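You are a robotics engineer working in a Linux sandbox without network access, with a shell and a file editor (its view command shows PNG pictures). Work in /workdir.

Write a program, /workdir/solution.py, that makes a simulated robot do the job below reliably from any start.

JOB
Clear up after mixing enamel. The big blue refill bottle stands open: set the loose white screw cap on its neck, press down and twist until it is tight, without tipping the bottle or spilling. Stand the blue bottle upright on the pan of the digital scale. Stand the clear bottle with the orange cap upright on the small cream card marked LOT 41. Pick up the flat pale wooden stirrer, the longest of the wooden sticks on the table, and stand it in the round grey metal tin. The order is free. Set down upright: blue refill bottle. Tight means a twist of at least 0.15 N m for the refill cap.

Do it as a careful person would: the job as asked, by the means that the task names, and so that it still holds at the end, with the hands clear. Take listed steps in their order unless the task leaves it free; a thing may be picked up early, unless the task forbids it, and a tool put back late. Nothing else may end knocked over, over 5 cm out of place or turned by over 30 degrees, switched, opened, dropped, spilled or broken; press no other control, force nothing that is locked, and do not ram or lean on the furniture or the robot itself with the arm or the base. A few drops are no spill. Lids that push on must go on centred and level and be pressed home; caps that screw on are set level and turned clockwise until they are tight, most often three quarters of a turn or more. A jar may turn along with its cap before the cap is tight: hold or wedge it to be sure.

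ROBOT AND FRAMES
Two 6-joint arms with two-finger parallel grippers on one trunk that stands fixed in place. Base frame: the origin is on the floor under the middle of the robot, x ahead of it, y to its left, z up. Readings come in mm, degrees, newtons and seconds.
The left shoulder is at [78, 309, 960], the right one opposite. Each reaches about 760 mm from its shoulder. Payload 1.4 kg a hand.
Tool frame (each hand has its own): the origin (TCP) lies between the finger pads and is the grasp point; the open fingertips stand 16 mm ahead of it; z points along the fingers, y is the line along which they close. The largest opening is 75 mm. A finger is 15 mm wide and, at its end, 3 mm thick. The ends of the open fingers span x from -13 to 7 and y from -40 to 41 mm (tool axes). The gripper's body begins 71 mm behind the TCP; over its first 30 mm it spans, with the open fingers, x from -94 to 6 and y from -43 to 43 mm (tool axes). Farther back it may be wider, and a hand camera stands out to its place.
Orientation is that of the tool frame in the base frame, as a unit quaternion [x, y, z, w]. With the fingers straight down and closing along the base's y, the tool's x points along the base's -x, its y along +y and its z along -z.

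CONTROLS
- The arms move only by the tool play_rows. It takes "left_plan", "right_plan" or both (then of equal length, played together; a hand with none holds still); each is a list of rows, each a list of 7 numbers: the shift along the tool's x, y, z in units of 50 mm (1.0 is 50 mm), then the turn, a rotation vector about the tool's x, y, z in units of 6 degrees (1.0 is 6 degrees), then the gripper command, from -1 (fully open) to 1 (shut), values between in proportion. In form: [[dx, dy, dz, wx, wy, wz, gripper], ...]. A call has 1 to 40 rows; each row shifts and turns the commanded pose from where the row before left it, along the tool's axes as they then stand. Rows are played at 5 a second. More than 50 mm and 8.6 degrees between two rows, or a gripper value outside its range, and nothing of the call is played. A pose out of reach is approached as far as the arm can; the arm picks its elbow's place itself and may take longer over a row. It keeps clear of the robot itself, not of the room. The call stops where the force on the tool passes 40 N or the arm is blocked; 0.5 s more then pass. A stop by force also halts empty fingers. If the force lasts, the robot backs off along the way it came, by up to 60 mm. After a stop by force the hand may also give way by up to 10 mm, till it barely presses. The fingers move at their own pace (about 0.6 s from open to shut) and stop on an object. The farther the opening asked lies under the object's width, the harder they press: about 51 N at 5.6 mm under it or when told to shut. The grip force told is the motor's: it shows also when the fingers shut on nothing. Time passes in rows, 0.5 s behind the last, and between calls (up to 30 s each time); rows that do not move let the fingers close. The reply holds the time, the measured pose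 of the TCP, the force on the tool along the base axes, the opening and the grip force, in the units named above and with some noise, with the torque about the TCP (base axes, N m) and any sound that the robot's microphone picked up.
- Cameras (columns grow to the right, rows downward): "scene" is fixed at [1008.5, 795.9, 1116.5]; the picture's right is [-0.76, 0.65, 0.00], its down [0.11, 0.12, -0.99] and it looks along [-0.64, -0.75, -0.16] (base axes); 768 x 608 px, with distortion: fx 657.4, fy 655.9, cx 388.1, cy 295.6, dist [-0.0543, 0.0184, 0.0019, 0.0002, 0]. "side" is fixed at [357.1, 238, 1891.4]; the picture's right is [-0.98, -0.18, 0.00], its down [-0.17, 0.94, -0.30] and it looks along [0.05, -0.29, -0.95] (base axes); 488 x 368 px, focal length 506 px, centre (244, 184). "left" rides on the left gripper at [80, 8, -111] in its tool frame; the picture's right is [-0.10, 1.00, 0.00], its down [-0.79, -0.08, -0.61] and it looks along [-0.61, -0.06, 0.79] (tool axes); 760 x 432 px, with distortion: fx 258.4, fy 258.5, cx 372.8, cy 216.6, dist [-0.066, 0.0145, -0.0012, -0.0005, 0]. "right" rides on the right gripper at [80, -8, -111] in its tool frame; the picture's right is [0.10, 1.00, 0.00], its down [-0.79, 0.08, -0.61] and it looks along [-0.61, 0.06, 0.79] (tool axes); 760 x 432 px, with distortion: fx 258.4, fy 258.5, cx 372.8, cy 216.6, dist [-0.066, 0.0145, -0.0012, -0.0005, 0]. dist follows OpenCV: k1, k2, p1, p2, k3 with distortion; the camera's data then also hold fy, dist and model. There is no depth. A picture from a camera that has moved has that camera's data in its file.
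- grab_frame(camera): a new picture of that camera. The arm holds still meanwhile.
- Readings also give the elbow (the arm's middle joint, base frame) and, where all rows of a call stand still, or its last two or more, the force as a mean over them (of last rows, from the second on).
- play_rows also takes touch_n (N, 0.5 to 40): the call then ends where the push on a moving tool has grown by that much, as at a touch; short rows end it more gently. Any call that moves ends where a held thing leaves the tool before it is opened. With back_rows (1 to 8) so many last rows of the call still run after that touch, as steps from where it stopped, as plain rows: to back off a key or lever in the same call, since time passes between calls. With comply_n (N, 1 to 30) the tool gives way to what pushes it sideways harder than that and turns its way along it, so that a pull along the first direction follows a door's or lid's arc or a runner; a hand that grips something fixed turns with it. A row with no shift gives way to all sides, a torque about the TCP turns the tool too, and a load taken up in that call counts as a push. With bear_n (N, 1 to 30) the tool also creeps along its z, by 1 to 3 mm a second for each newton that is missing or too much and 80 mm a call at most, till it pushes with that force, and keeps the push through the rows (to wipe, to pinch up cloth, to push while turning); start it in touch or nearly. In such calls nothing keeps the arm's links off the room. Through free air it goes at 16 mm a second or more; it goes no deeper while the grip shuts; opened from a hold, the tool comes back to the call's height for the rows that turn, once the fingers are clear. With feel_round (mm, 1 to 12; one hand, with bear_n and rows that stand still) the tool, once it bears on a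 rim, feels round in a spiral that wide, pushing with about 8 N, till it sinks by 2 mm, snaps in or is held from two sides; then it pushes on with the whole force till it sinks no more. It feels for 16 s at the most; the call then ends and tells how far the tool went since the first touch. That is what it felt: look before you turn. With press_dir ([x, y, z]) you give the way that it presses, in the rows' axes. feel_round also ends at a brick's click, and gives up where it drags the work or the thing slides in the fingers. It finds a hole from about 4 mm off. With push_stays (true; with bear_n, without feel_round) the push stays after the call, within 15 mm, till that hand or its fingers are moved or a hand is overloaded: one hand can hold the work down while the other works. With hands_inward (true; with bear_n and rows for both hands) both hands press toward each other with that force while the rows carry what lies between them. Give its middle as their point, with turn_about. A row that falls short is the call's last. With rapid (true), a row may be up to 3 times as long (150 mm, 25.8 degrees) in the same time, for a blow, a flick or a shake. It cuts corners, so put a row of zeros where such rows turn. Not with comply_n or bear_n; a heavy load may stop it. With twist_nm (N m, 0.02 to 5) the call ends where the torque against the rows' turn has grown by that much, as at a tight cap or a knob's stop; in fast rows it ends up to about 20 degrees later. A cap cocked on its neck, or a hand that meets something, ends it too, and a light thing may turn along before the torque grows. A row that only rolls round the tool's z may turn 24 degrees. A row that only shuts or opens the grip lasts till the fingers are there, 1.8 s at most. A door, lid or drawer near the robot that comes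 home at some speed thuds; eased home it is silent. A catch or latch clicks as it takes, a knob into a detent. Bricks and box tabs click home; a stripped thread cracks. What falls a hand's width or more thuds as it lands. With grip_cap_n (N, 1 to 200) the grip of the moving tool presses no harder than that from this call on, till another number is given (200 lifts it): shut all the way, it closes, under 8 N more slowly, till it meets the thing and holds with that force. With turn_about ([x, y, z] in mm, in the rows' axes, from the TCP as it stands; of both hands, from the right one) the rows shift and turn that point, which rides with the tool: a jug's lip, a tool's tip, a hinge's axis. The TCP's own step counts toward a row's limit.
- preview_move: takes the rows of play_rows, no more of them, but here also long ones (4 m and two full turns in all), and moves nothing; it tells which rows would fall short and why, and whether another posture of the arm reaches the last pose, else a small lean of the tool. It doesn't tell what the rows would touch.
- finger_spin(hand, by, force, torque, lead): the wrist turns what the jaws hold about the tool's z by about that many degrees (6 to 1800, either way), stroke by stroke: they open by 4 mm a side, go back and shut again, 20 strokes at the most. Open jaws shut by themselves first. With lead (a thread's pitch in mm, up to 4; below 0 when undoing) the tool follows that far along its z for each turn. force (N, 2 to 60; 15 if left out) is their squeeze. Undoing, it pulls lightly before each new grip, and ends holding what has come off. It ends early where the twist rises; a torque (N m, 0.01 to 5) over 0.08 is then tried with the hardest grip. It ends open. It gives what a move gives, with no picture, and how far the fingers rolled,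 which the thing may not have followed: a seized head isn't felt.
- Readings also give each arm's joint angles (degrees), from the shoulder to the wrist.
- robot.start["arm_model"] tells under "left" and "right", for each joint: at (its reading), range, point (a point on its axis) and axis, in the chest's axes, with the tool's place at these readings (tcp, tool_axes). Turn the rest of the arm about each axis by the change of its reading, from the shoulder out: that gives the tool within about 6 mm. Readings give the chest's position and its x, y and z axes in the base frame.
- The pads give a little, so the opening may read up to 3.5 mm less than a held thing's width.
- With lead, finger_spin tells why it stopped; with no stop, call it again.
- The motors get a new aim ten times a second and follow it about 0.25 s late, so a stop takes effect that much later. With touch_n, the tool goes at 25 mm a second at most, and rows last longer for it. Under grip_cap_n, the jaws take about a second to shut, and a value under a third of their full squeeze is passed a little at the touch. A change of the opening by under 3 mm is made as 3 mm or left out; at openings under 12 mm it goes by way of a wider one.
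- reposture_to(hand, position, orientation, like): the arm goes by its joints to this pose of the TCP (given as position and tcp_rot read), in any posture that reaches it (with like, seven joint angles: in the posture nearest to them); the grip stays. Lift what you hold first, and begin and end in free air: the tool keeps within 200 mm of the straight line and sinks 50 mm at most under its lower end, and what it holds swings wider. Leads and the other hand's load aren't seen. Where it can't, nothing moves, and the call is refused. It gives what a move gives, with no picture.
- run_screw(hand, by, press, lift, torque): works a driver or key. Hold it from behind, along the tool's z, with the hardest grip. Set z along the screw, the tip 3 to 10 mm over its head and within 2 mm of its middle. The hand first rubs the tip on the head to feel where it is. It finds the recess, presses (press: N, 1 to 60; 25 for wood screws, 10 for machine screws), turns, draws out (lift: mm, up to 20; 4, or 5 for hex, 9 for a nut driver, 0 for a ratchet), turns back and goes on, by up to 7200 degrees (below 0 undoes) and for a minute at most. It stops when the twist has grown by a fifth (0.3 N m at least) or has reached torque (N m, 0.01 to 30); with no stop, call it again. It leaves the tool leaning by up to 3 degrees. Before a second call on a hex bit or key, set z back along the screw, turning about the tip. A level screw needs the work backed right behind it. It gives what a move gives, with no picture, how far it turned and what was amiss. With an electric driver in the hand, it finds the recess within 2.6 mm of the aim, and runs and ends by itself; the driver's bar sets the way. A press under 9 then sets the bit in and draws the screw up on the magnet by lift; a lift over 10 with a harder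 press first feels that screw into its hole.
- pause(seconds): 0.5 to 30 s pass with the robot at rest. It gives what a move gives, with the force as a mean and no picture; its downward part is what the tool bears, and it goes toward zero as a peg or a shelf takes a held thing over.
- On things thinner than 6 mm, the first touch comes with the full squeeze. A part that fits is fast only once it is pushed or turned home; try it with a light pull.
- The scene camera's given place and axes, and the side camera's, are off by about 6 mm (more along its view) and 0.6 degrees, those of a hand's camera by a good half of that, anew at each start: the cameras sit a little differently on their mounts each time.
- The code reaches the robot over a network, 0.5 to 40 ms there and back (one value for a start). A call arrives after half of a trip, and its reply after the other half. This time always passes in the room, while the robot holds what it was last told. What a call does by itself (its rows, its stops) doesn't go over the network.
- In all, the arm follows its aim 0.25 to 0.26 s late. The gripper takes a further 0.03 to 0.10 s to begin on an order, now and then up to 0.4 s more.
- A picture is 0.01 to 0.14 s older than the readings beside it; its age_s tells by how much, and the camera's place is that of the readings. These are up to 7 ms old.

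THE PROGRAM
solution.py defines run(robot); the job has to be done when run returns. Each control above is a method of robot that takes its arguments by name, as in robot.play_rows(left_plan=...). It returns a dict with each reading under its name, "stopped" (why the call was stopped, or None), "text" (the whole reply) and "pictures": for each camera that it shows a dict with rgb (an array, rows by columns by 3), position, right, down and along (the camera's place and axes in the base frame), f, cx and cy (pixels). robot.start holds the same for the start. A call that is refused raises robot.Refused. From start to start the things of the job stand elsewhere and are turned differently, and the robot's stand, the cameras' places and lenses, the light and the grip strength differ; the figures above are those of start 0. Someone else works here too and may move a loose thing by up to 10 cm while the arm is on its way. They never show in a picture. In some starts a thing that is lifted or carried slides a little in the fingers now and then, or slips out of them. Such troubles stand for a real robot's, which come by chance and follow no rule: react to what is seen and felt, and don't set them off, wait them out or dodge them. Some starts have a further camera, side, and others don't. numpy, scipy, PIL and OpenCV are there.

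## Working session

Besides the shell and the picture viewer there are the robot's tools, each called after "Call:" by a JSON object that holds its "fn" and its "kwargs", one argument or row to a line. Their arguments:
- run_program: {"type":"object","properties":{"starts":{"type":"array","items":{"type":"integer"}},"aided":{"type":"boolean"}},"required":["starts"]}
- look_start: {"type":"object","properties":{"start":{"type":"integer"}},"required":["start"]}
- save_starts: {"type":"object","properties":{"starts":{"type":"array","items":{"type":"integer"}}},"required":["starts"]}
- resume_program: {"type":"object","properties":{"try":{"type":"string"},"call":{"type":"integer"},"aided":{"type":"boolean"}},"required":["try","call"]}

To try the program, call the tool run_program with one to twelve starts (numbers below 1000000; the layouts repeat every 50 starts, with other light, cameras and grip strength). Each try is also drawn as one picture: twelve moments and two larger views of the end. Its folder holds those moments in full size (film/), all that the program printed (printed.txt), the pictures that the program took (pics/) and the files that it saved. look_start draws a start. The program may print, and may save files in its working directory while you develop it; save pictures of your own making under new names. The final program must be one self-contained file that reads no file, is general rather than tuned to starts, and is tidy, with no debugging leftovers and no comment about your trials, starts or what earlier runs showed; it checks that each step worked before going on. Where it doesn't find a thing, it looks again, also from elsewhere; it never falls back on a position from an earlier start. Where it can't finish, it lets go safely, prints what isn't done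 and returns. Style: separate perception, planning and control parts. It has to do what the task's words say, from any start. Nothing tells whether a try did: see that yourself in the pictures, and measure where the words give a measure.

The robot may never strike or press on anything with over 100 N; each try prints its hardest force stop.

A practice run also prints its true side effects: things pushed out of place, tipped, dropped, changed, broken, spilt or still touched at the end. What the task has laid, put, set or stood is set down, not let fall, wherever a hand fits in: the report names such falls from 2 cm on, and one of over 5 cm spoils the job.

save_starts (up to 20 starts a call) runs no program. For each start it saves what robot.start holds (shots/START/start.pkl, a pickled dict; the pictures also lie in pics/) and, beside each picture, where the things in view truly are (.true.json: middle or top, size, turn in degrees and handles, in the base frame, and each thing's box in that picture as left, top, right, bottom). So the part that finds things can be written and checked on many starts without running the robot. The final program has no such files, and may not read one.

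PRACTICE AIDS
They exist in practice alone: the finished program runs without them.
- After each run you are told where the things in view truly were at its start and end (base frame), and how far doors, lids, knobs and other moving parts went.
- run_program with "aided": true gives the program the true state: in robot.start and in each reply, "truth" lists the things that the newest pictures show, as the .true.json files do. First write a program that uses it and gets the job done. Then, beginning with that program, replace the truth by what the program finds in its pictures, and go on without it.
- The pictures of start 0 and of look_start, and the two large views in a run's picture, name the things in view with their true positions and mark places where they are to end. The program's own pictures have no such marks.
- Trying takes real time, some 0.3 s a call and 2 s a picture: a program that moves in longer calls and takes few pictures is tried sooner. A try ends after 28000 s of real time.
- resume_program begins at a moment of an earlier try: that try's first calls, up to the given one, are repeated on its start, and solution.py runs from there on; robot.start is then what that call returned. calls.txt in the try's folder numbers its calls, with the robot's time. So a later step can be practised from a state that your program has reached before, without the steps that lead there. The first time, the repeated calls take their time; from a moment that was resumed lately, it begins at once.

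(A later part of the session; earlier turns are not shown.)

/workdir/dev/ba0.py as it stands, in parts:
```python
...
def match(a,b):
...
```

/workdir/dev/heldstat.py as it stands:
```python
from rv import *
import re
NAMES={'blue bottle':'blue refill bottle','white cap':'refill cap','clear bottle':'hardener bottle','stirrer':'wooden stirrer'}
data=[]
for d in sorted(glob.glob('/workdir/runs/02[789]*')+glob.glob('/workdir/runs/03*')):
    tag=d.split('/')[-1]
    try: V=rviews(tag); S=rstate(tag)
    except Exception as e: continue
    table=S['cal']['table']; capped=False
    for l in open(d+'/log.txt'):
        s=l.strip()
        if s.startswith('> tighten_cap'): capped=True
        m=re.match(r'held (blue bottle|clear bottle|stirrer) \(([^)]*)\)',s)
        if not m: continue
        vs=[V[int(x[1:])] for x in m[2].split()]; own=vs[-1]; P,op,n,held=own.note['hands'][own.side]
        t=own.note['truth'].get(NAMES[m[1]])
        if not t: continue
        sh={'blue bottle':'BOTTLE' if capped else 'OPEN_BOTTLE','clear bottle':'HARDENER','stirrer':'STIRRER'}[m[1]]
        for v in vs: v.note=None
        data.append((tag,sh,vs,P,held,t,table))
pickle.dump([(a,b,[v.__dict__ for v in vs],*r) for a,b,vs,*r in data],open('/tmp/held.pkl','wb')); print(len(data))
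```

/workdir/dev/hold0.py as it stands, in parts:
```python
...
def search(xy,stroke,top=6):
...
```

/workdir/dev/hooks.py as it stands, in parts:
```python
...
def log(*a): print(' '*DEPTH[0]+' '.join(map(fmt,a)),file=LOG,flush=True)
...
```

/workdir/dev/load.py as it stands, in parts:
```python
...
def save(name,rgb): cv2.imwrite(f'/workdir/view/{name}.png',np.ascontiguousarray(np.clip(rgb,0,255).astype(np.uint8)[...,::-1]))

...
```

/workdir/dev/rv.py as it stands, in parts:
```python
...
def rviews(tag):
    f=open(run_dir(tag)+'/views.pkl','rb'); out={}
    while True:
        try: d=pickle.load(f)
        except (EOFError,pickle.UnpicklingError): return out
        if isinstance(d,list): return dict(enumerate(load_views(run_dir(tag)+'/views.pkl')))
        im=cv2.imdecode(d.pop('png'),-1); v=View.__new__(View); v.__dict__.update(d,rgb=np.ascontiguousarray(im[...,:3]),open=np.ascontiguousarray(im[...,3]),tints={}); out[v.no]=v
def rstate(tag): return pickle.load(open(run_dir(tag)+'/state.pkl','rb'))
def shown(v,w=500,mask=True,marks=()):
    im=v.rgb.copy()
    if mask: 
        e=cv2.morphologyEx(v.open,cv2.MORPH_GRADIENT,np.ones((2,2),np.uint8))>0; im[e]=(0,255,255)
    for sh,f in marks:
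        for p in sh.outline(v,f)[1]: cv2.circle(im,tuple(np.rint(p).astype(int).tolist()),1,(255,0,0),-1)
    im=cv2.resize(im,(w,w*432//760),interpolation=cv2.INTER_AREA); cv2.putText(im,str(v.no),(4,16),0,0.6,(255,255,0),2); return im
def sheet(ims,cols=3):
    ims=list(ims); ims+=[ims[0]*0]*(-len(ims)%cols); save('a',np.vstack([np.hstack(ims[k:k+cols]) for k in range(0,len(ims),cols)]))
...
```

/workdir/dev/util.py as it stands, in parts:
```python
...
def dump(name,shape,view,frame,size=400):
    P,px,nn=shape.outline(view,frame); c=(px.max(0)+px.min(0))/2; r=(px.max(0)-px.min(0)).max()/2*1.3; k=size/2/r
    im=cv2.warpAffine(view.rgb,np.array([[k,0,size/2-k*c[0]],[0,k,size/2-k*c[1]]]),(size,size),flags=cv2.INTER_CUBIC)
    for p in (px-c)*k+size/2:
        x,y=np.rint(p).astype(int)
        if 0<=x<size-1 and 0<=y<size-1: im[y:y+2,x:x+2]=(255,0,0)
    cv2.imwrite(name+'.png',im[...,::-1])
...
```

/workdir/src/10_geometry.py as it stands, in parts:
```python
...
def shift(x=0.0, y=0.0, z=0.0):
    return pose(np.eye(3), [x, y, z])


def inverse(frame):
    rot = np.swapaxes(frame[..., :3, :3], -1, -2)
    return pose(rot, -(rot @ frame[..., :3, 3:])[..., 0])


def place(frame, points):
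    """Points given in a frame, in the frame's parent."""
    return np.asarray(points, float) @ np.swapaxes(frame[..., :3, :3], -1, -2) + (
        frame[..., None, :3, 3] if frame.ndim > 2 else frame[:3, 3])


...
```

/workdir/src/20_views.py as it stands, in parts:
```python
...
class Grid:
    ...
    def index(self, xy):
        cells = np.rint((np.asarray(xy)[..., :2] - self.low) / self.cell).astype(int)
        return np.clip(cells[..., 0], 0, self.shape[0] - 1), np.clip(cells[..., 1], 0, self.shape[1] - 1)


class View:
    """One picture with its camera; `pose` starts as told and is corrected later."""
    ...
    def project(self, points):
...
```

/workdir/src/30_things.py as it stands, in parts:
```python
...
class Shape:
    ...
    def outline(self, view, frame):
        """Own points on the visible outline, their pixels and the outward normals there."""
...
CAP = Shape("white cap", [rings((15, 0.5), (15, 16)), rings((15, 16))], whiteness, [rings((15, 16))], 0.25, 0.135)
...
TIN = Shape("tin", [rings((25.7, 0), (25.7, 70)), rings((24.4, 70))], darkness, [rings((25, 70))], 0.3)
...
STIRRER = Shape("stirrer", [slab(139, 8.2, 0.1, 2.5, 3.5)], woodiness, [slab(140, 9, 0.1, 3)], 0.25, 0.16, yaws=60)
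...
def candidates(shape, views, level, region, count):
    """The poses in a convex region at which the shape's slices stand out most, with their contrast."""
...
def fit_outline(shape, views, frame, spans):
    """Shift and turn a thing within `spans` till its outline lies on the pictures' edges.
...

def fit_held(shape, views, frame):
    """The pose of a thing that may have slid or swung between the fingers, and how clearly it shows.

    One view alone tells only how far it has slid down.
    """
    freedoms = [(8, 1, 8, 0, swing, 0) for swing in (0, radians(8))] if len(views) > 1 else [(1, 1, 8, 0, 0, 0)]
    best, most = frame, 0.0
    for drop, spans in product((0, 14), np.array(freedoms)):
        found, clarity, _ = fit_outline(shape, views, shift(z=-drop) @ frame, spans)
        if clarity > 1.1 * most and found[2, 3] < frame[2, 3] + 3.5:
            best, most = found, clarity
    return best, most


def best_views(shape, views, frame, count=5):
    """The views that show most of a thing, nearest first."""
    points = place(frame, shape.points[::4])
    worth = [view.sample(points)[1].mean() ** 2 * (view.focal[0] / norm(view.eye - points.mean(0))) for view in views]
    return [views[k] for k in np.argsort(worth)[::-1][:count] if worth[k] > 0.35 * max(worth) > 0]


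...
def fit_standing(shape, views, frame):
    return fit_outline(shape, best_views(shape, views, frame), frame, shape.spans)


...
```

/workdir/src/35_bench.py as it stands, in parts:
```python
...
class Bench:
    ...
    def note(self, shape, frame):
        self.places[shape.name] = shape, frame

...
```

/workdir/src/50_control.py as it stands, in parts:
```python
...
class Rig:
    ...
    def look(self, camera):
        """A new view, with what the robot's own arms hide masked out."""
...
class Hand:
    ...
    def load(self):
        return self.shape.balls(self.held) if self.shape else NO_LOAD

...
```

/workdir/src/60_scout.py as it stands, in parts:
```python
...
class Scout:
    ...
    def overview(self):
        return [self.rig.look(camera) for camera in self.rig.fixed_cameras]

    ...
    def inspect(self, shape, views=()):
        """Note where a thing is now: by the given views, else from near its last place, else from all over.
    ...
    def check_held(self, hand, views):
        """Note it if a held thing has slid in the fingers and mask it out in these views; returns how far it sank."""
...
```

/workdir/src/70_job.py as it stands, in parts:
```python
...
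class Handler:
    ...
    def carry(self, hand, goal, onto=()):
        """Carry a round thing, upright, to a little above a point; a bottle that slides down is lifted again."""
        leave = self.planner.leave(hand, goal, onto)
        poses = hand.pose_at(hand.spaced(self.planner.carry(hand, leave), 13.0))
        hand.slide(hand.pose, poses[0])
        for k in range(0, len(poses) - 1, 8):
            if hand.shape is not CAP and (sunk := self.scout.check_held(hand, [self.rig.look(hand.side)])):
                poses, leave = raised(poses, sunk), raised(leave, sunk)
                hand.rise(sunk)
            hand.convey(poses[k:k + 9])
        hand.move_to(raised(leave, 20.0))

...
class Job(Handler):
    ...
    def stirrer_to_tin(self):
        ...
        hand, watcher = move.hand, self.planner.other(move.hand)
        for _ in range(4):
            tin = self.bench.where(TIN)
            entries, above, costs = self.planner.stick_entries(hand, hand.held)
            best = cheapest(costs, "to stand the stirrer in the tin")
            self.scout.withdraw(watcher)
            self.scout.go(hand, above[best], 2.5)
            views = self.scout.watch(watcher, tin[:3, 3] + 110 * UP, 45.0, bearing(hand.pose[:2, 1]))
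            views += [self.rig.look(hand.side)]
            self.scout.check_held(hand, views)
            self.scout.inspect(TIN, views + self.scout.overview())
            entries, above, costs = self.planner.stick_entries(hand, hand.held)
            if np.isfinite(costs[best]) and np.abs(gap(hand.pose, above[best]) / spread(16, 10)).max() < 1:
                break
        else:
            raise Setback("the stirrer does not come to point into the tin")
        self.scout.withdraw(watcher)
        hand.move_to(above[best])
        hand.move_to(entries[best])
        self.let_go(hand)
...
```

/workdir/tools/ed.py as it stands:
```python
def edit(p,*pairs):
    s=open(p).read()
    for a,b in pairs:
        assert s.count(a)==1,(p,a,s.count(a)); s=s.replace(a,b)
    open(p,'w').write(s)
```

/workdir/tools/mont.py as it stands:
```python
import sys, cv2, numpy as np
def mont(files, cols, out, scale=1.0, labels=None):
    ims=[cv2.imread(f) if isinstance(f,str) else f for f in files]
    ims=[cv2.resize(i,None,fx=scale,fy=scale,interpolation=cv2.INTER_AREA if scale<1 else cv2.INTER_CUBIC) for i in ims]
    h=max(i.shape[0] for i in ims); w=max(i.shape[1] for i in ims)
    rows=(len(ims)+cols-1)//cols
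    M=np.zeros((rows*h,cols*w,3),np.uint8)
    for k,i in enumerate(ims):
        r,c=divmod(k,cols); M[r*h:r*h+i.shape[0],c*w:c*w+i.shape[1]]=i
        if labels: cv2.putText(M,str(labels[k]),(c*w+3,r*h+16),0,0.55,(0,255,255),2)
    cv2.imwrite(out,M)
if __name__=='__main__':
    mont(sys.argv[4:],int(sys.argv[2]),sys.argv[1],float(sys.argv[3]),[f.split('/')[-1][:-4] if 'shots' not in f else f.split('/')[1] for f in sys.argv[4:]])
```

```bash
cd /workdir && python3 tools/sl.py 031
```

```text
031_start1421 
  close_bottle stand blue bottle f # held0.9/0@0.31 low-1 seat_cap held0.5/0@0.27 low10 held0.0/0@0.31 low10 held0.8/3@0.25 low9 held0.9/0@0.25 low9 held1.2/0@0.24 low9 held0.9/0@0.26 low9 held0.4/0@0.23 low9 held0.7/3@0.28 low-0 tighten_cap stroke(n18 0.05) stroke(n16 0.09 0.23 0.27 0.31 0.61) capz121.3 t1 
  put_away blue held1.4/0@0.39 low-1 
  put_away clear held7.1/0@0.24 held0.4/0@0.13 held2.3/0@0.27 low-2 
  put_away stirrer sc6.0 low3 lay low-1 low2 held8.4/0@0.28 in_tin v96 0.62  review blue review stirrer in_tin v98 0.10  in_tin v99 0.47  review clear recover 
  END calls 753 time 815.00 cpu 73.44 MB 505
031_start1927 
  close_bottle stand blue bottle f # held0.5/0@0.37 low-1 seat_cap held1.1/0@0.29 low-1 tighten_cap stroke(n18 0.05) stroke(n16 0.16 0.18 0.23 0.14 0.63) capz120.7 t1 
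  put_away blue held1.3/0@0.39 low-1 
  put_away clear held1.9/0@0.26 low-1 
  put_away stirrer sc5.9 low-1 lay low-1 low1 held0.6/0@0.27 in_tin v76 1.09  review blue review stirrer in_tin v78 0.82  review clear recover 
  END calls 513 time 645.00 cpu 63.97 MB 425
031_start2028 
  close_bottle stand blue bottle f # held0.7/0@0.42 low-1 seat_cap held0.0/0@0.31 low-1 tighten_cap stroke(n18 0.04) stroke(n17 0.21 0.25 0.29 0.29 0.74) capz120.3 t0 
  put_away stirrer sc5.1 low1 held15.6/3@0.33 in_tin v53 0.13  in_tin v54 0.00  in_tin v55 0.04  in_tin v56 0.09  in_tin v57 0.01  **! stirrer_to_tin the stirrer does not stand in the tin** recover 
  put_away blue *STOP stopped in row 1 (left hand): the held thing left the tool; the commanded pose is now the measured one ti* **! carry the blue bottle has slipped out of the fingers** recover 
  put_away clear held1.6/0@0.36 low-0 review blue cf0.11/1.0 SHIFTED blue (v73) 23.52 **! review the blue bottle is not in its place** recover review stirrer SHIFTED tin (v74) 14.16 in_tin v74 0.02  in_tin v75 0.01  in_tin v76 0.01  in_tin v77 0.04  **! review the stirrer is not in its place** recover review clear **! stick_move the stirrer was not found** 
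  put_away blue held0.9/0@0.37 low-1 
  put_away stirrer *SHORT (right hand out of reach, approached as far as the arm can: row 7 (row 7: joint 4 at its end (1 is at th* **! inspect the stirrer was not found** recover review blue review stirrer in_tin v108 0.02  in_tin v109 0.01  in_tin v110 0.04  in_tin v111 0.00  **! review the stirrer is not in its place** recover review clear **! stick_move the stirrer was not found** 
  put_away stirrer **! inspect the stirrer was not found** recover review blue review stirrer in_tin v132 0.01  in_tin v133 0.02  in_tin v134 0.04  in_tin v135 0.00  **! review the stirrer is not in its place** recover review clear **! stick_move the stirrer was not found** 
  put_away stirrer **! inspect the stirrer was not found** recover review blue review stirrer in_tin v156 0.02  in_tin v157 0.01  in_tin v158 0.05  in_tin v159 0.00  **! review the stirrer is not in its place** recover review clear recover 
  END calls 773 time 1074.00 cpu 112.51 MB 518
031_start2130 
  close_bottle stand blue bottle f # held23.4/0@0.44 held0.4/0@0.47 low1 seat_cap held1.7/0@0.32 low-2 tighten_cap stroke(n18 0.07) stroke(n16 0.14 0.23 0.26 0.31 0.49) capz120.2 t1 
  put_away clear held1.7/0@0.32 low-1 
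  put_away stirrer sc1.1 low-2 held2.7/0@0.26 in_tin v64 1.00  
  put_away blue held0.5/0@0.40 low-1 review blue review stirrer in_tin v76 0.34  review clear recover 
  END calls 470 time 579.30 cpu 61.42 MB 437
031_start2231 
  close_bottle seat_cap held1.0/0@0.29 low8 held0.9/0@0.27 low8 held0.6/0@0.26 low8 held2.3/0@0.27 low-3 tighten_cap stroke(n18 0.04) stroke(n16 0.10 0.15 0.22 0.30 0.80) capz120.3 t0 
  put_away blue held0.5/0@0.34 low-0 
  put_away clear held0.2/0@0.24 low-1 
  put_away stirrer sc1.5 low-1 held1.7/0@0.32 in_tin v70 1.03  review blue review stirrer in_tin v72 0.44  review clear recover 
  END calls 472 time 567.20 cpu 59.63 MB 403
031_start2332 
  close_bottle stand blue bottle f # held0.6/0@0.41 low-1 seat_cap held0.5/0@0.22 low8 held1.5/0@0.30 low-2 tighten_cap stroke(n18 0.04) stroke(n15 0.05 0.11 0.20 0.28 0.44) capz120.7 t1 
  put_away blue held0.9/0@0.37 low-1 
  put_away stirrer sc5.1 low-0 held3.8/1@0.31 in_tin v65 1.39  
  put_away clear cf0.23/0.8 held0.9/0@0.27 low-0 review blue review stirrer in_tin v76 0.68  review clear recover 
  END calls 488 time 593.60 cpu 61.87 MB 464
031_start2433 
  close_bottle **! inspect the white cap was not found** recover 
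  put_away clear held19.1/0@0.31 held2.0/0@0.28 low1 
  put_away stirrer sc4.5 cf0.03/1.0 SHIFTED stirrer (v51) 97.89 MOVED sc4.5 low-0 held2.5/0@0.33 in_tin v60 1.09  review stirrer in_tin v61 0.37  review clear 
  close_bottle stand blue bottle f # held16.6/0@0.36 low-2 seat_cap held1.2/0@0.36 low10 held0.8/0@0.29 low-1 tighten_cap stroke(n18 0.05) *SHORT (right hand out of reach, approached as far as the arm can: row 1 (row 1: the arm can't take that pose f* stroke(n16 0.10 0.23 0.30 0.29 0.60) capz120.4 t2 
  put_away blue held0.6/0@0.37 low-1 review blue review stirrer in_tin v124 0.30  in_tin v125 0.68  review clear recover 
  END calls 679 time 817.30 cpu 83.35 MB 440
031_start2534 
  close_bottle stand blue bottle f # held1.0/0@0.38 low-1 seat_cap held1.8/0@0.29 low6 held1.3/0@0.33 low8 held0.8/0@0.29 low-2 tighten_cap stroke(n18 0.06) stroke(n16 0.15 0.20 0.28 0.28 0.56) capz120.3 t0 
  put_away blue held1.0/0@0.30 low-1 
  put_away clear held19.6/0@0.28 held1.3/0@0.27 low-1 
  put_away stirrer sc6.1 low0 lay low-1 low-1 held4.2/0@0.39 in_tin v80 0.99  review blue review stirrer in_tin v82 0.68  review clear recover 
  END calls 575 time 669.50 cpu 67.64 MB 411
```

```bash
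cd /workdir && for s in 2130 2433 2534 1421; do echo == $s; grep -E "held (blue|clear)" runs/031_start$s/log.txt | awk '{$1=$1};1' | sed -E 's/\|[^>]*>/>/g' | cut -c1-170 | python3 -c "
import sys,re
for l in sys.stdin:
    a=re.findall(r'<(\S+) (\S+) ([^>]+)>',l)
    if abs(float(a[0][2])-float(a[1][2]))>3.5: print(l.rstrip())
"; done; grep -n "> stirrer_to_tin" -A62 runs/031_start2028/log.txt | grep -v "  slide" | cut -c1-215 | sed -n '14,62p'; head -8 runs/031_start2433/log.txt | cut -c1-200; grep "find white" runs/031_start2433/log.txt | cut -c1-200
```

```text
== 2130
held blue bottle (v23) <443.4 277.6 785.8> -> <442.5 278.0 762.4> 0.44 (0.20 0.44) TRUE [441.0, 278.0, 827.0] tilt 2 yaw 52.0
== 2433
held clear bottle (v42) <507.3 -131.6 781.5> -> <507.0 -131.8 762.4> 0.31 (0.27 0.31) TRUE [509.0, -133.0, 815.0] tilt 1 yaw -29.0
held blue bottle (v90 v91) <404.9 -83.4 781.5> -> <398.5 -77.3 767.4> 0.36 (0.26 0.26 0.36 0.36) TRUE [400.0, -78.0, 835.0] tilt 1 yaw 60.0
== 2534
held clear bottle (v63) <407.6 -197.6 780.7> -> <406.5 -197.4 761.1> 0.28 (0.20 0.28) TRUE [413.0, -198.0, 815.0] tilt 1 yaw -81.0
== 1421
held clear bottle (v78) <430.3 -126.5 778.8> -> <431.6 -126.0 771.8> 0.24 (0.24 0.24) TRUE [428.0, -130.0, 826.0] tilt 2 yaw -19.0
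240-    look right v48 
241-    fit stirrer (v48) <572.3 -276.0 761.1|0.0 0.0 y0> -> <572.3 -276.0 761.1|0.0 0.0 y0> 0.44 1.00 TRUE [570.0, -280.0, 762.0] tilt 90 yaw 90.0
242-   < close_in = True 
252-   < lower <511.5 -276.8 775.3|31.6 0.1 y-180> = 1.35 <510.8 -277.0 777.2|31.5 0.1 y-180> F[-3, 0, 4] M[-0.06, -0.09, -0.03] w32.7/0
253-   < shut stirrer 30 = None <511.1 -277.4 777.1|31.6 -0.2 y-180> F[-4, 0, 4] M[0.02, 0.1, -0.03] w7.8/39
254-   < move_to <511.1 -277.4 797.1|31.6 -0.2 y-180> 4.00 = None <511.2 -278.1 796.1|31.8 -0.2 y-180> F[1, 0, -2] M[-0.04, -0.07, -0.01] w7.8/39
255-  < pick = (right <513.7 -276.1 778.3|32.0 0.1 y-180> None 5.13) 
256-  > withdraw left #307 t389 c49
257-  < move_to <628.1 -249.9 977.2|34.7 -40.9 y-87> 2.50 = None <628.0 -250.1 976.4|34.7 -41.2 y-87> F[-1, -1, 2] M[0.04, 0.07, 0.02] w7.8/40
258-  > watch left [ 685.8 -235.2  871.1] 45.00 -2.61 #310 t400 c50
259-   look left v49  TRUE [649.0, -258.0, 915.0] tilt 162 yaw -150.0
260-  < watch = (v49) 
261-  look right v50  TRUE [649.0, -258.0, 915.0] tilt 162 yaw -150.0
262-  held stirrer (v49 v50) <652.6 -255.6 915.1|-30.0 60.0 y29> -> <658.0 -266.4 905.3|-26.9 61.5 y3> 0.33 (0.30 0.31 0.27 0.33) TRUE [649.0, -258.0, 915.0] tilt 162 yaw -150.0
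263-  > inspect tin (v49 v50 v51 v52) #316 t406 c51
264-   fit tin (v51 v49 v52) <685.8 -235.2 761.1|0.0 0.0 y0> -> <685.8 -235.2 761.1|0.0 0.0 y0> 0.40 3.00 TRUE [684.0, -239.0, 795.0] tilt 0 yaw -141.0
265-  < inspect = (v49 v50 v51 v52) 
266-  > withdraw left #316 t406 c51
267-  < move_to <627.3 -249.3 990.3|33.9 -33.9 y-80> = None <627.8 -249.0 990.0|33.9 -33.7 y-79> F[1, 0, -2] M[-0.03, -0.05, 0.0] w7.8/40
268-  < move_to <650.1 -236.1 909.5|33.9 -33.9 y-80> = None <649.3 -236.9 909.9|33.9 -33.7 y-80> F[-2, -2, 1] M[-0.02, -0.05, 0.0] w7.8/40
269-  > let_go right #322 t419 c51
270-   < open_to 32 = None <649.6 -236.9 909.1|33.9 -33.7 y-80> F[-3, -1, 1] M[-0.02, 0.03, -0.02] w31.8/0
272-  look right v53 
273-  in_tin v53 0.13 TRUE [662.0, -273.0, 784.0] tilt 108 yaw -170.0
274-  > watch right [ 685.8 -235.2  886.1] #325 t422 c51
275-   look right v54 
276-  < watch = (v54) 
277-  in_tin v54 0.00 TRUE [662.0, -273.0, 784.0] tilt 108 yaw -170.0
278-  > watch left [ 685.8 -235.2  886.1] #328 t429 c52
279-   look left v55 
280-  < watch = (v55) 
281-  in_tin v55 0.04 TRUE [662.0, -273.0, 784.0] tilt 108 yaw -170.0
282-  > watch right [ 685.8 -235.2  886.1] #331 t436 c52
283-   look right v56 
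284-  < watch = (v56) 
285-  in_tin v56 0.09 TRUE [662.0, -273.0, 784.0] tilt 108 yaw -170.0
286-  > watch left [ 685.8 -235.2  886.1] #334 t440 c53
287-   look left v57 
288-  < watch = (v57) 
289-  in_tin v57 0.01 TRUE [662.0, -273.0, 784.0] tilt 108 yaw -170.0
find scale (v0 v1 v2) <627.4 82.2 760.4|0.0 0.0 y-0> clar (0.43 0.09 0.14) contr (0.73 0.41 0.38) TRUE [612.0, 80.0, 778.0] tilt None yaw 90.0
find blue bottle (v0 v1 v2) <516.0 302.8 760.4|0.0 0.0 y0> clar (0.43 0.03 0.04 0.06) contr (0.52 0.20 0.20 0.20) TRUE [517.0, 300.0, 826.0] tilt 0 yaw 110.0
find white cap (v0 v1 v2) None clar (0.24 0.08 0.09 0.06) contr (0.37 0.32 0.30 0.28) 
find white cap (v0 v1 v2) None clar (0.09 0.11 0.08 0.12) contr (0.33 0.30 0.29 0.27) 
find white cap (v0 v1 v2) None clar (0.06 0.04 0.00 0.09) contr (0.65 0.41 0.38 0.38) 
find clear bottle (v0 v1 v2) <433.2 -184.2 760.4|0.0 0.0 y0> clar (0.33) contr (0.67) TRUE [436.0, -186.0, 814.0] tilt 0 yaw -36.0
find tin (v0 v1 v2) <672.0 -100.6 760.4|0.0 0.0 y0> clar (0.49 0.08 0.06) contr (0.90 0.31 0.31) TRUE [674.0, -102.0, 795.0] tilt 0 yaw 148.0
find card (v0 v1 v2) <419.1 80.6 760.4|0.0 0.0 y94> clar (0.54 0.12 0.21 0.25) contr (0.57 0.54 0.42 0.42) TRUE [421.0, 78.0, 760.0] tilt 0 yaw -176.0
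find white cap (v0 v1 v2) None clar (0.24 0.08 0.09 0.06) contr (0.37 0.32 0.30 0.28) 
find white cap (v0 v1 v2) None clar (0.09 0.11 0.08 0.12) contr (0.33 0.30 0.29 0.27) 
find white cap (v0 v1 v2) None clar (0.06 0.04 0.00 0.09) contr (0.65 0.41 0.38 0.38) 
  find white cap (v19 v20 v21) None clar (0.30 0.23 0.08 0.05) contr (0.42 0.36 0.32 0.30) 
  find white cap (v19 v20 v21) None clar (0.08 0.12 0.16) contr (0.33 0.30 0.27) 
  find white cap (v19 v20 v21) None clar (0.04 0.13 0.04 0.01) contr (0.64 0.43 0.41 0.38) 
  find white cap (v64 v65 v66) <588.7 293.1 760.4|0.0 0.0 y0> clar (0.35 0.24 0.07 0.09) contr (0.46 0.37 0.28 0.27) 
```

```bash
cd /workdir && python3 dev/heldstat.py && cat > dev/stickview.py <<'E'
from heldtest import *
ims=[[],[]]
for tag,sh,vs,P,held,t,table in D:
    if sh is STIRRER and tag[9:] in sys.argv[1:] and len(ims[0])<5:
        f=P@held; r,c=fit_held(sh,vs,f); print(tag,(inverse(f)@r)[:3,3],c)
        for j,v in enumerate(vs):
            c=v.project(place(f,[0,0,0])); k=150/(v.focal[0]*100/norm(v.eye-f[:3,3]))
            M=np.array([[k,0,150-k*c[0]],[0,k,150-k*c[1]]]); im=cv2.warpAffine(v.rgb,M,(300,300),flags=cv2.INTER_CUBIC)
            op=cv2.warpAffine(v.open,M,(300,300)); im[op<128]=im[op<128]*0.7+np.array([0,50,50])
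            for g,col in((f,(0,255,0)),(r,(255,0,0))):
              for p in sh.outline(v,g)[1][::3]: cv2.circle(im,tuple(np.rint(M@[*p,1]).astype(int).tolist()),1,col,-1)
            ims[j].append(im)
save('a',np.vstack([np.hstack(x) for x in ims]))
E
python3 dev/stickview.py 2028 10 1825
```

```text
204
029_start10 [-6.5  0.6 12.8] 0.23206579685211182
029_start10 [-6.  -0.4 -2.8] 0.2493627369403839
030_start1825 [ 1.3 -0.8  3.7] 0.40022969245910645
031_start2028 [  9.1   3.7 -12. ] 0.3349011242389679
```

View /workdir/view/a.png

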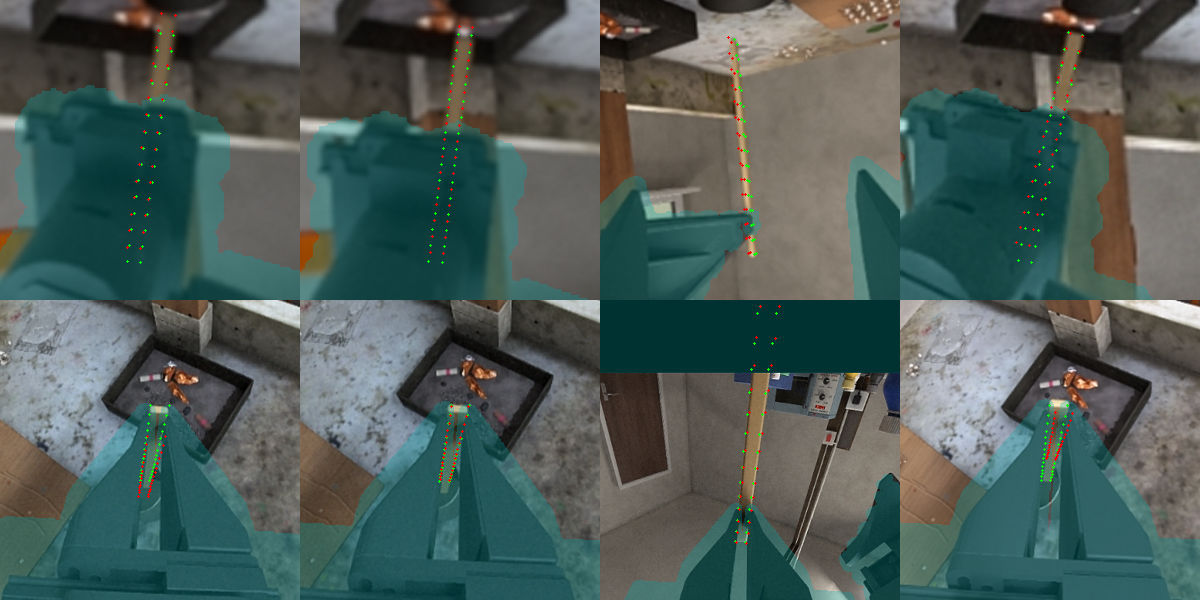

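```bash
cd /workdir && cat > dev/stickstat.py <<'E'
from rv import *
import re
data=[]
for d in sorted(glob.glob('/workdir/runs/02[789]*')+glob.glob('/workdir/runs/03*')):
    tag=d.split('/')[-1]
    try: V=rviews(tag); S=rstate(tag)
    except Exception as e: continue
    L=[l.strip() for l in open(d+'/log.txt')]
    for i,s in enumerate(L):
        m=re.match(r'held (stirrer) \(([^)]*)\)',s)
        if not m: continue
        n=[int(x[1:]) for x in m[2].split()]; own=V[n[-1]]; P,op,_,held=own.note['hands'][own.side]
        t=own.note['truth'].get('wooden stirrer'); ft=[x for x in L[i-3:i+4] if x.startswith('fit tin')]
        if not t or not ft or 'TRUE' not in ft[0]: continue
        a=re.search(r'-> <(\S+) (\S+) (\S+)\|.*TRUE \[(\S+), (\S+),',ft[0]); a=list(map(float,a.groups())); off=np.array([a[0]-a[3],a[1]-a[4],a[2]-760])
        ov=[V[k] for k in (n[-1]+1,n[-1]+2) if k in V and not V[k].side and k not in n]
        data.append((tag,[dict(V[k].__dict__,note=None) for k in n],[dict(v.__dict__,note=None) for v in ov],P,held,np.array(t['centre'])+off))
pickle.dump(data,open('/tmp/stick.pkl','wb')); print(len(data))
E
python3 dev/stickstat.py; cat > dev/sticktest.py <<'E'
from load import *
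def mk(d): v=View.__new__(View); v.__dict__.update(d); return v
def fh(shape,views,frame,lam):
    fr=[(0,(2,1,2,0,0,0))]+list(product((0,14),[(8,1,8,0,s,0) for s in (0,radians(8))]))
    best,most,cl=frame,0.0,0
    for drop,spans in fr:
        found,c,_=fit_outline(shape,views,shift(z=-drop)@frame,np.array(spans))
        w=c-lam*norm((place(found,shape.points)-place(frame,shape.points))[:,:2],axis=1).max()
        if w>1.1*most and found[2,3]<frame[2,3]+3.5: best,most,cl=found,w,c
    return best,cl
for tag,vs,ov,P,held,T in pickle.load(open('/tmp/stick.pkl','rb')):
    vs=list(map(mk,vs)); ov=list(map(mk,ov)); f=P@held; tip=[70*np.sign(-f[2,0]),0,2]
    out=[]
    for r,c in ((f,0),fit_held(STIRRER,vs,f),fh(STIRRER,vs,f,0.005),fh(STIRRER,vs+ov,f,0.005)):
        e=place(r,[0,0,2])-T; out.append('%4.1f %3.0f tip%3.0f c%.2f |'%(norm(e[:2]),e[2],norm((place(r,tip)-place(f,tip))[:2]),c))
    print('%-12s'%tag.replace('start',''),len(ov),out[0][:8],'|',*out[1:])
E
python3 dev/sticktest.py
```

```text
34
027_20       2  1.3   0 |  1.3   0 tip  0 c0.00 |  1.3   0 tip  0 c0.00 |  2.0  -3 tip  3 c0.30 |
027_35       2  1.3  -0 |  1.3   1 tip  1 c0.41 |  1.7   2 tip  1 c0.42 |  2.1   2 tip  1 c0.30 |
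027_47       2  0.5   2 |  2.0  -5 tip  1 c0.44 |  2.0   1 tip  2 c0.46 |  2.0   0 tip  2 c0.35 |
027_8        2  0.5  -4 |  5.4 -12 tip  6 c0.41 |  0.3  -1 tip  1 c0.44 |  2.5  -7 tip  2 c0.34 |
028_2        2  0.5   1 |  1.7   2 tip  2 c0.31 |  1.8   2 tip  2 c0.31 |  1.7   2 tip  2 c0.31 |
028_3        2  0.8   1 |  2.2   1 tip  2 c0.29 |  2.6   1 tip  2 c0.29 |  2.0   2 tip  1 c0.25 |
028_4        2  2.3   2 |  0.1  -3 tip  4 c0.29 |  0.1  -3 tip  4 c0.29 |  1.9  -1 tip  3 c0.28 |
028_47       2  4.4   1 |  4.1  -3 tip  4 c0.25 |  3.7   0 tip  3 c0.25 |  5.0  -3 tip  6 c0.27 |
028_6        2  0.5   5 |  0.4  -0 tip  1 c0.35 |  0.7   1 tip  1 c0.35 |  0.6   2 tip  1 c0.32 |
028_7        2  2.3   1 |  2.3   0 tip  1 c0.34 |  2.2  -0 tip  1 c0.34 |  2.6  -0 tip  2 c0.31 |
029_10       2  2.3   7 | 11.3   1 tip 13 c0.23 |  2.6   8 tip  2 c0.27 |  0.5  -2 tip  5 c0.36 |
029_10       2  8.6  -6 | 11.4 -12 tip  3 c0.25 |  7.7  -5 tip  1 c0.26 |  2.2 -13 tip  6 c0.24 |
029_11       2  0.7 -11 |  1.2 -24 tip  1 c0.28 |  1.2  -9 tip  1 c0.31 |  0.5  -9 tip  0 c0.28 |
029_12       2  1.2  -2 |  7.1  -5 tip  6 c0.37 |  1.6  -3 tip  0 c0.31 |  1.6  -2 tip  2 c0.42 |
029_13       2  1.0   1 |  2.7  -1 tip  3 c0.39 |  2.7  -1 tip  3 c0.39 |  1.5  -0 tip  2 c0.38 |
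029_15       2  1.4   2 |  1.5  -2 tip  1 c0.31 |  1.7  -2 tip  1 c0.32 |  1.4  -1 tip  0 c0.27 |
029_16       2  0.4   1 |  1.1  -0 tip  1 c0.42 |  1.0   0 tip  1 c0.41 |  1.2  -1 tip  1 c0.43 |
029_4        2  0.7   1 |  2.6  -1 tip  1 c0.33 |  2.6  -1 tip  1 c0.33 |  2.6   1 tip  2 c0.30 |
029_9        2  0.4   4 |  0.5   1 tip  1 c0.34 |  0.4   1 tip  0 c0.34 |  1.4   3 tip  2 c0.28 |
030_1117     2  0.8  -1 |  1.7   2 tip  6 c0.24 |  1.7   2 tip  6 c0.24 |  2.6   1 tip  2 c0.26 |
030_1218     2  1.9   2 |  0.2   1 tip  2 c0.31 |  0.1   1 tip  2 c0.31 |  0.0   3 tip  2 c0.29 |
030_1319     2  0.7  -0 |  0.6  -4 tip  1 c0.35 |  0.6  -3 tip  1 c0.34 |  2.1   0 tip  3 c0.35 |
030_1522     2  0.7   0 |  1.7   1 tip  1 c0.37 |  1.6   1 tip  1 c0.37 |  0.8  -0 tip  0 c0.42 |
030_1623     2  1.0   1 |  3.0  -5 tip  4 c0.27 |  0.8   1 tip  2 c0.28 |  1.2  -0 tip  0 c0.30 |
030_1724     2  0.4  -0 |  0.8   3 tip  2 c0.32 |  0.6  -1 tip  1 c0.29 |  1.4  -2 tip  1 c0.32 |
030_1825     2  2.6   0 |  1.4  -1 tip  4 c0.40 |  2.3  -1 tip  1 c0.42 |  2.6   0 tip  0 c0.38 |
031_1421     2  2.1   3 |  2.8  -5 tip  1 c0.28 |  2.3   1 tip  1 c0.27 |  2.6   1 tip  1 c0.32 |
031_1927     2  3.3  -1 |  3.7  -1 tip  1 c0.27 |  3.8  -1 tip  1 c0.27 |  3.2  -2 tip  2 c0.27 |
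031_2028     2  0.9  -1 | 12.2 -11 tip 23 c0.33 |  0.9  -1 tip  0 c0.34 |  2.5  -1 tip  2 c0.32 |
031_2130     2  1.6  -0 |  1.0  -2 tip  1 c0.26 |  1.9  -1 tip  1 c0.24 |  1.5  -1 tip  1 c0.36 |
031_2231     2  1.3   0 |  0.8  -1 tip  1 c0.32 |  1.1  -1 tip  2 c0.33 |  0.8  -3 tip  1 c0.26 |
031_2332     2  0.1  -2 |  2.0  -5 tip  1 c0.31 |  0.7  -5 tip  1 c0.30 |  0.8  -2 tip  3 c0.40 |
031_2433     2  0.4   1 |  2.8   1 tip  2 c0.33 |  2.8   1 tip  3 c0.34 |  2.8   1 tip  3 c0.35 |
031_2534     2  2.9   1 |  4.2  -0 tip  4 c0.39 |  2.2   1 tip  1 c0.37 |  3.6   2 tip  4 c0.37 |
```

```bash
cd /workdir && python3 - <<'E'
import sys; sys.path.insert(0,'tools')
from ed import edit
s=open('src/30_things.py').read()
a=s.index('def fit_held'); b=s.index('def best_views')
s=s[:a]+'''def fit_held(shape, views, frame):
    """The pose of a thing that may have slid or swung between the fingers, and how clearly it shows.

    One view alone tells only how far it has slid down. The less it has to have moved, the likelier a pose is.
    """
    freedoms = [(8, 1, 8, 0, swing, 0) for swing in (0, radians(8))] if len(views) > 1 else [(1, 1, 8, 0, 0, 0)]
    best, most = (frame, 0.0), 0.0
    for drop, spans in [(0, (1.5, 1, 1.5, 0, 0, 0)), *product((0, 14), freedoms)]:
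        found, clarity, _ = fit_outline(shape, views, shift(z=-drop) @ frame, np.array(spans))
        moves = place(found, shape.points) - place(frame, shape.points)
        worth = clarity - 0.005 * norm(moves[:, :2], axis=1).max()
        if worth > 1.1 * most and moves[:, 2].mean() < 3.5:
            best, most = (found, clarity), worth
    return best


'''+s[b:]
open('src/30_things.py','w').write(s)
edit('src/70_job.py',('''            views += [self.rig.look(hand.side)]
            self.scout.check_held(hand, views)
            self.scout.inspect(TIN, views + self.scout.overview())
''','''            views += [self.rig.look(hand.side), *self.scout.overview()]
            self.scout.check_held(hand, views)
            self.scout.inspect(TIN, views)
'''),("for k in range(0, len(poses) - 1, 8):","for k in range(0, len(poses) - 1, 4):"),("poses[k:k + 9]","poses[k:k + 5]"))
E
cat > dev/heldtest6.py <<'E'
from heldtest import *
for name,mid in (('blue',66.5),('clear',54)):
    for n in (1,2):
        E=[]; 
        for tag,sh,vs,P,held,t,table in D:
            if not sh.name.startswith(name) or len(vs)<n: continue
            f=P@held; z=t['centre'][2]-mid+table-760; r,c=fit_held(sh,vs[-n:],f)
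            E.append((r[2,3]-z,c))
            if abs(f[2,3]-z)>4 or abs(r[2,3]-z)>3 or c<0.2: print('    ',tag,name,n,'slid %.0f err %.1f c%.2f'%(f[2,3]-z,r[2,3]-z,c))
        print(name,n,len(E),np.percentile(E,[0,10,50,90,100],axis=0).T*[[1],[10]])
E
python3 dev/heldtest6.py
```

```text
     030_start1421 blue 1 slid 18 err -2.6 c0.27
     030_start1421 blue 1 slid 8 err -1.8 c0.32
     030_start1421 blue 1 slid 5 err -0.0 c0.30
     031_start2130 blue 1 slid 24 err 0.7 c0.44
     031_start2433 blue 1 slid 13 err 15.8 c0.29
     031_start2433 blue 1 slid 13 err 15.8 c0.23
     031_start2433 blue 1 slid 12 err 15.8 c0.25
     031_start2433 blue 1 slid 13 err 16.3 c0.27
     031_start2433 blue 1 slid 12 err 15.1 c0.26
     031_start2433 blue 1 slid 13 err 14.7 c0.26
blue 1 112 [[-2.6 -0.3  0.4  1.3 16.3]
 [ 2.3  2.8  3.8  4.4  5.2]]
     030_start1421 blue 2 slid 18 err -0.3 c0.40
     030_start1421 blue 2 slid 8 err -1.4 c0.31
     030_start1421 blue 2 slid 5 err -0.1 c0.33
     031_start2433 blue 2 slid 13 err -1.4 c0.36
blue 2 65 [[-1.4 -0.4  0.3  0.9  1.6]
 [ 2.9  3.1  3.7  4.   4.7]]
     028_start4 clear 1 slid 6 err -0.3 c0.26
     029_start13 clear 1 slid 11 err -0.1 c0.28
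     029_start15 clear 1 slid 1 err -0.4 c0.20
     031_start1421 clear 1 slid 5 err -1.7 c0.24
     031_start1421 clear 1 slid -3 err -1.3 c0.19
     031_start2433 clear 1 slid 21 err 19.6 c0.23
     031_start2433 clear 1 slid 20 err 1.0 c0.31
     031_start2534 clear 1 slid 19 err -0.8 c0.28
clear 1 58 [[-2.2 -1.6 -0.6  1.  19.6]
 [ 1.9  2.3  2.8  3.7  4.2]]
     028_start4 clear 2 slid 6 err -0.0 c0.27
     029_start13 clear 2 slid 11 err -1.0 c0.28
     030_start1218 clear 2 slid 0 err -0.6 c0.19
clear 2 35 [[-1.1 -0.9 -0.3  0.1  0.5]
 [ 1.9  2.5  2.8  3.3  3.8]]
```

```bash
cd /workdir && cat > dev/heldtest7.py <<'E'
from heldtest import *
def fh(shape,views,frame,cands):
    best, most = (frame, 0.0), 0.0
    for drop, spans in cands:
        found, clarity, _ = fit_outline(shape, views, shift(z=-drop) @ frame, np.array(spans))
        moves = place(found, shape.points) - place(frame, shape.points)
        worth = clarity - 0.005 * norm(moves[:, :2], axis=1).max()
        if worth > 1.1 * most and moves[:, 2].mean() < 3.5:
            best, most = (found, clarity), worth
    return best
S0=(0,(1.5,1,1.5,0,0,0)); A=(8,1,8,0,0,0); B=(8,1,8,0,radians(8),0); Z=(1,1,8,0,0,0)
for nm,cands in (('same',[S0,(0,A),(0,B),(14,A),(14,B)]),('mixed',[S0,(0,Z),(14,Z),(0,A),(14,A),(14,B)])):
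  for name,mid in (('blue',66.5),('clear',54)):
        E=[]; bad=[]
        for tag,sh,vs,P,held,t,table in D:
            if not sh.name.startswith(name): continue
            f=P@held; z=t['centre'][2]-mid+table-760; r,c=fh(sh,vs[-1:],f,cands)
            mv=norm(place(r,sh.points)-place(f,sh.points),axis=1).max()
            if abs(r[2,3]-z)>3.5 or (mv>4 and abs(f[2,3]-z)<3): bad.append('%s s%.0f e%.0f m%.0f'%(tag[3:].replace('_start',''),f[2,3]-z,r[2,3]-z,mv))
        print(nm,name,len(bad),bad)
E
python3 dev/heldtest7.py
```

```text
same blue 0 []
same clear 3 ['16 s0 e-8 m12', '2028 s-0 e-3 m8', '2433 s21 e20 m1']
mixed blue 0 []
mixed clear 2 ['16 s0 e-8 m12', '2433 s21 e20 m1']
```

```bash
cd /workdir && python3 - <<'E'
import sys; sys.path.insert(0,'tools')
from ed import edit
edit('src/30_things.py',('''    One view alone tells only how far it has slid down. The less it has to have moved, the likelier a pose is.
    """
    freedoms = [(8, 1, 8, 0, swing, 0) for swing in (0, radians(8))] if len(views) > 1 else [(1, 1, 8, 0, 0, 0)]
''','''    The less it has to have moved, the likelier a pose is; and it does not slide upward.
    """
    freedoms = [(8, 1, 8, 0, swing, 0) for swing in (0, radians(8))]
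'''))
E
grep -h "^find white cap" runs/02[789]*/log.txt runs/03*/log.txt | grep -v None | sed -E 's/.*clar/clar/; s/TRUE.*//' | python3 -c "
import sys,re
R=[]
for l in sys.stdin:
    a,b=[list(map(float,x.split())) for x in re.findall(r'\(([^)]*)\)',l)]; p=sorted([round(x*y,3) for x,y in zip(a,b)])[::-1]; R.append(p[:2]+[0])
print(sorted(r[0] for r in R)); print(sorted(r[1] for r in R))"; grep -n "white cap" runs/031_start2433/log.txt | grep -E "fit|held" | head -8 | cut -c1-170; python3 - <<'E'
import sys; sys.path.insert(0,'/workdir/dev')
from rv import *
V=rviews('031_start2433'); f=shift(588.7,293.1,760.4)
B=best_views(CAP,[V[k] for k in range(18)],f); print([(v.no,int(norm(v.eye-f[:3,3]))) for v in B])
for fr,c in candidates(CAP,[V[k] for k in range(18)],760.4,rstate('031_start2433')['bench']['top'],8): print(fr[:2,3],round(c,2),round(fit_standing(CAP,[V[k] for k in range(18)],fr)[1],2))
sheet([shown(v,600,False) for v in B[:2]],2)
E
```

```text
[0.182, 0.198, 0.201, 0.215, 0.221, 0.262, 0.262, 0.279, 0.28, 0.284, 0.285, 0.29, 0.297, 0.297, 0.301, 0.302, 0.306, 0.314, 0.317, 0.322, 0.328, 0.331, 0.338, 0.338, 0.343, 0.348, 0.365, 0.367, 0.37, 0.372, 0.377, 0.383, 0.39]
[0.06, 0.063, 0.067, 0.067, 0.068, 0.068, 0.07, 0.074, 0.078, 0.078, 0.08, 0.08, 0.084, 0.086, 0.086, 0.086, 0.086, 0.086, 0.09, 0.092, 0.092, 0.092, 0.092, 0.096, 0.096, 0.098, 0.098, 0.098, 0.1, 0.101, 0.101, 0.111, 0.116]
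313:   fit white cap (v93) <588.7 293.1 760.4|0.0 0.0 y0> -> <588.4 292.4 760.4|0.0 0.0 y0> 0.52 1.00 TRUE [590.0, 290.0, 768.0] tilt 0 yaw 90.0
321:    fit white cap (v94) <588.4 292.4 760.4|0.0 0.0 y0> -> <588.4 292.4 760.4|0.0 0.0 y0> 0.52 1.00 TRUE [590.0, 290.0, 768.0] tilt 0 yaw 90.0
324:    fit white cap (v95) <588.4 292.4 760.4|0.0 0.0 y0> -> <588.0 292.5 760.4|0.0 0.0 y0> 0.51 1.00 TRUE [590.0, 290.0, 768.0] tilt 0 yaw 90.0
327:    fit white cap (v96) <588.0 292.5 760.4|0.0 0.0 y0> -> <588.0 292.5 760.4|0.0 0.0 y0> 0.50 1.00 TRUE [590.0, 290.0, 768.0] tilt 0 yaw 90.0
347:  held white cap (v98 v99) <403.1 -83.9 912.3|-0.4 -0.0 y-49> -> <402.0 -84.1 911.9|-0.4 -0.0 y-49> 0.36 (0.36 0.37 0.18 0.20) TRUE [404.0, -87.0, 920.0] tilt 2 yaw 4
365:  held white cap (v100 v101) <402.5 -85.9 915.4|-0.2 0.5 y-49> -> <403.1 -85.4 915.2|-0.2 0.5 y-49> 0.29 (0.29 0.29 0.14 0.15) TRUE [405.0, -88.0, 923.0] tilt 2 yaw 4
412:   fit white cap (v107 v108) <403.6 -83.9 882.9|0.0 0.0 y-48> -> <403.1 -83.6 883.3|0.0 0.0 y-48> 0.30 1.70 TRUE [406.0, -86.0, 891.0] tilt 0 yaw 49.0
440:   fit white cap (v109 v110) <403.6 -83.9 882.9|0.0 0.0 y-48> -> <401.8 -83.2 882.0|0.0 0.0 y-48> 0.30 1.67 TRUE [404.0, -85.0, 890.0] tilt 1 yaw -100.0
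[(16, 829), (4, 372), (5, 457), (2, 460), (3, 482)]
[834. 238.] 0.37 0.24
[ 806. -308.] 0.31 0.08
[768. 616.] 0.3 0.09
[ 696. -374.] 0.28 0.06
[588. 484.] 0.27 0.04
[588. 292.] 0.26 0.2
[ 722. -332.] 0.26 0.01
[ 750. -226.] 0.26 0.05
```

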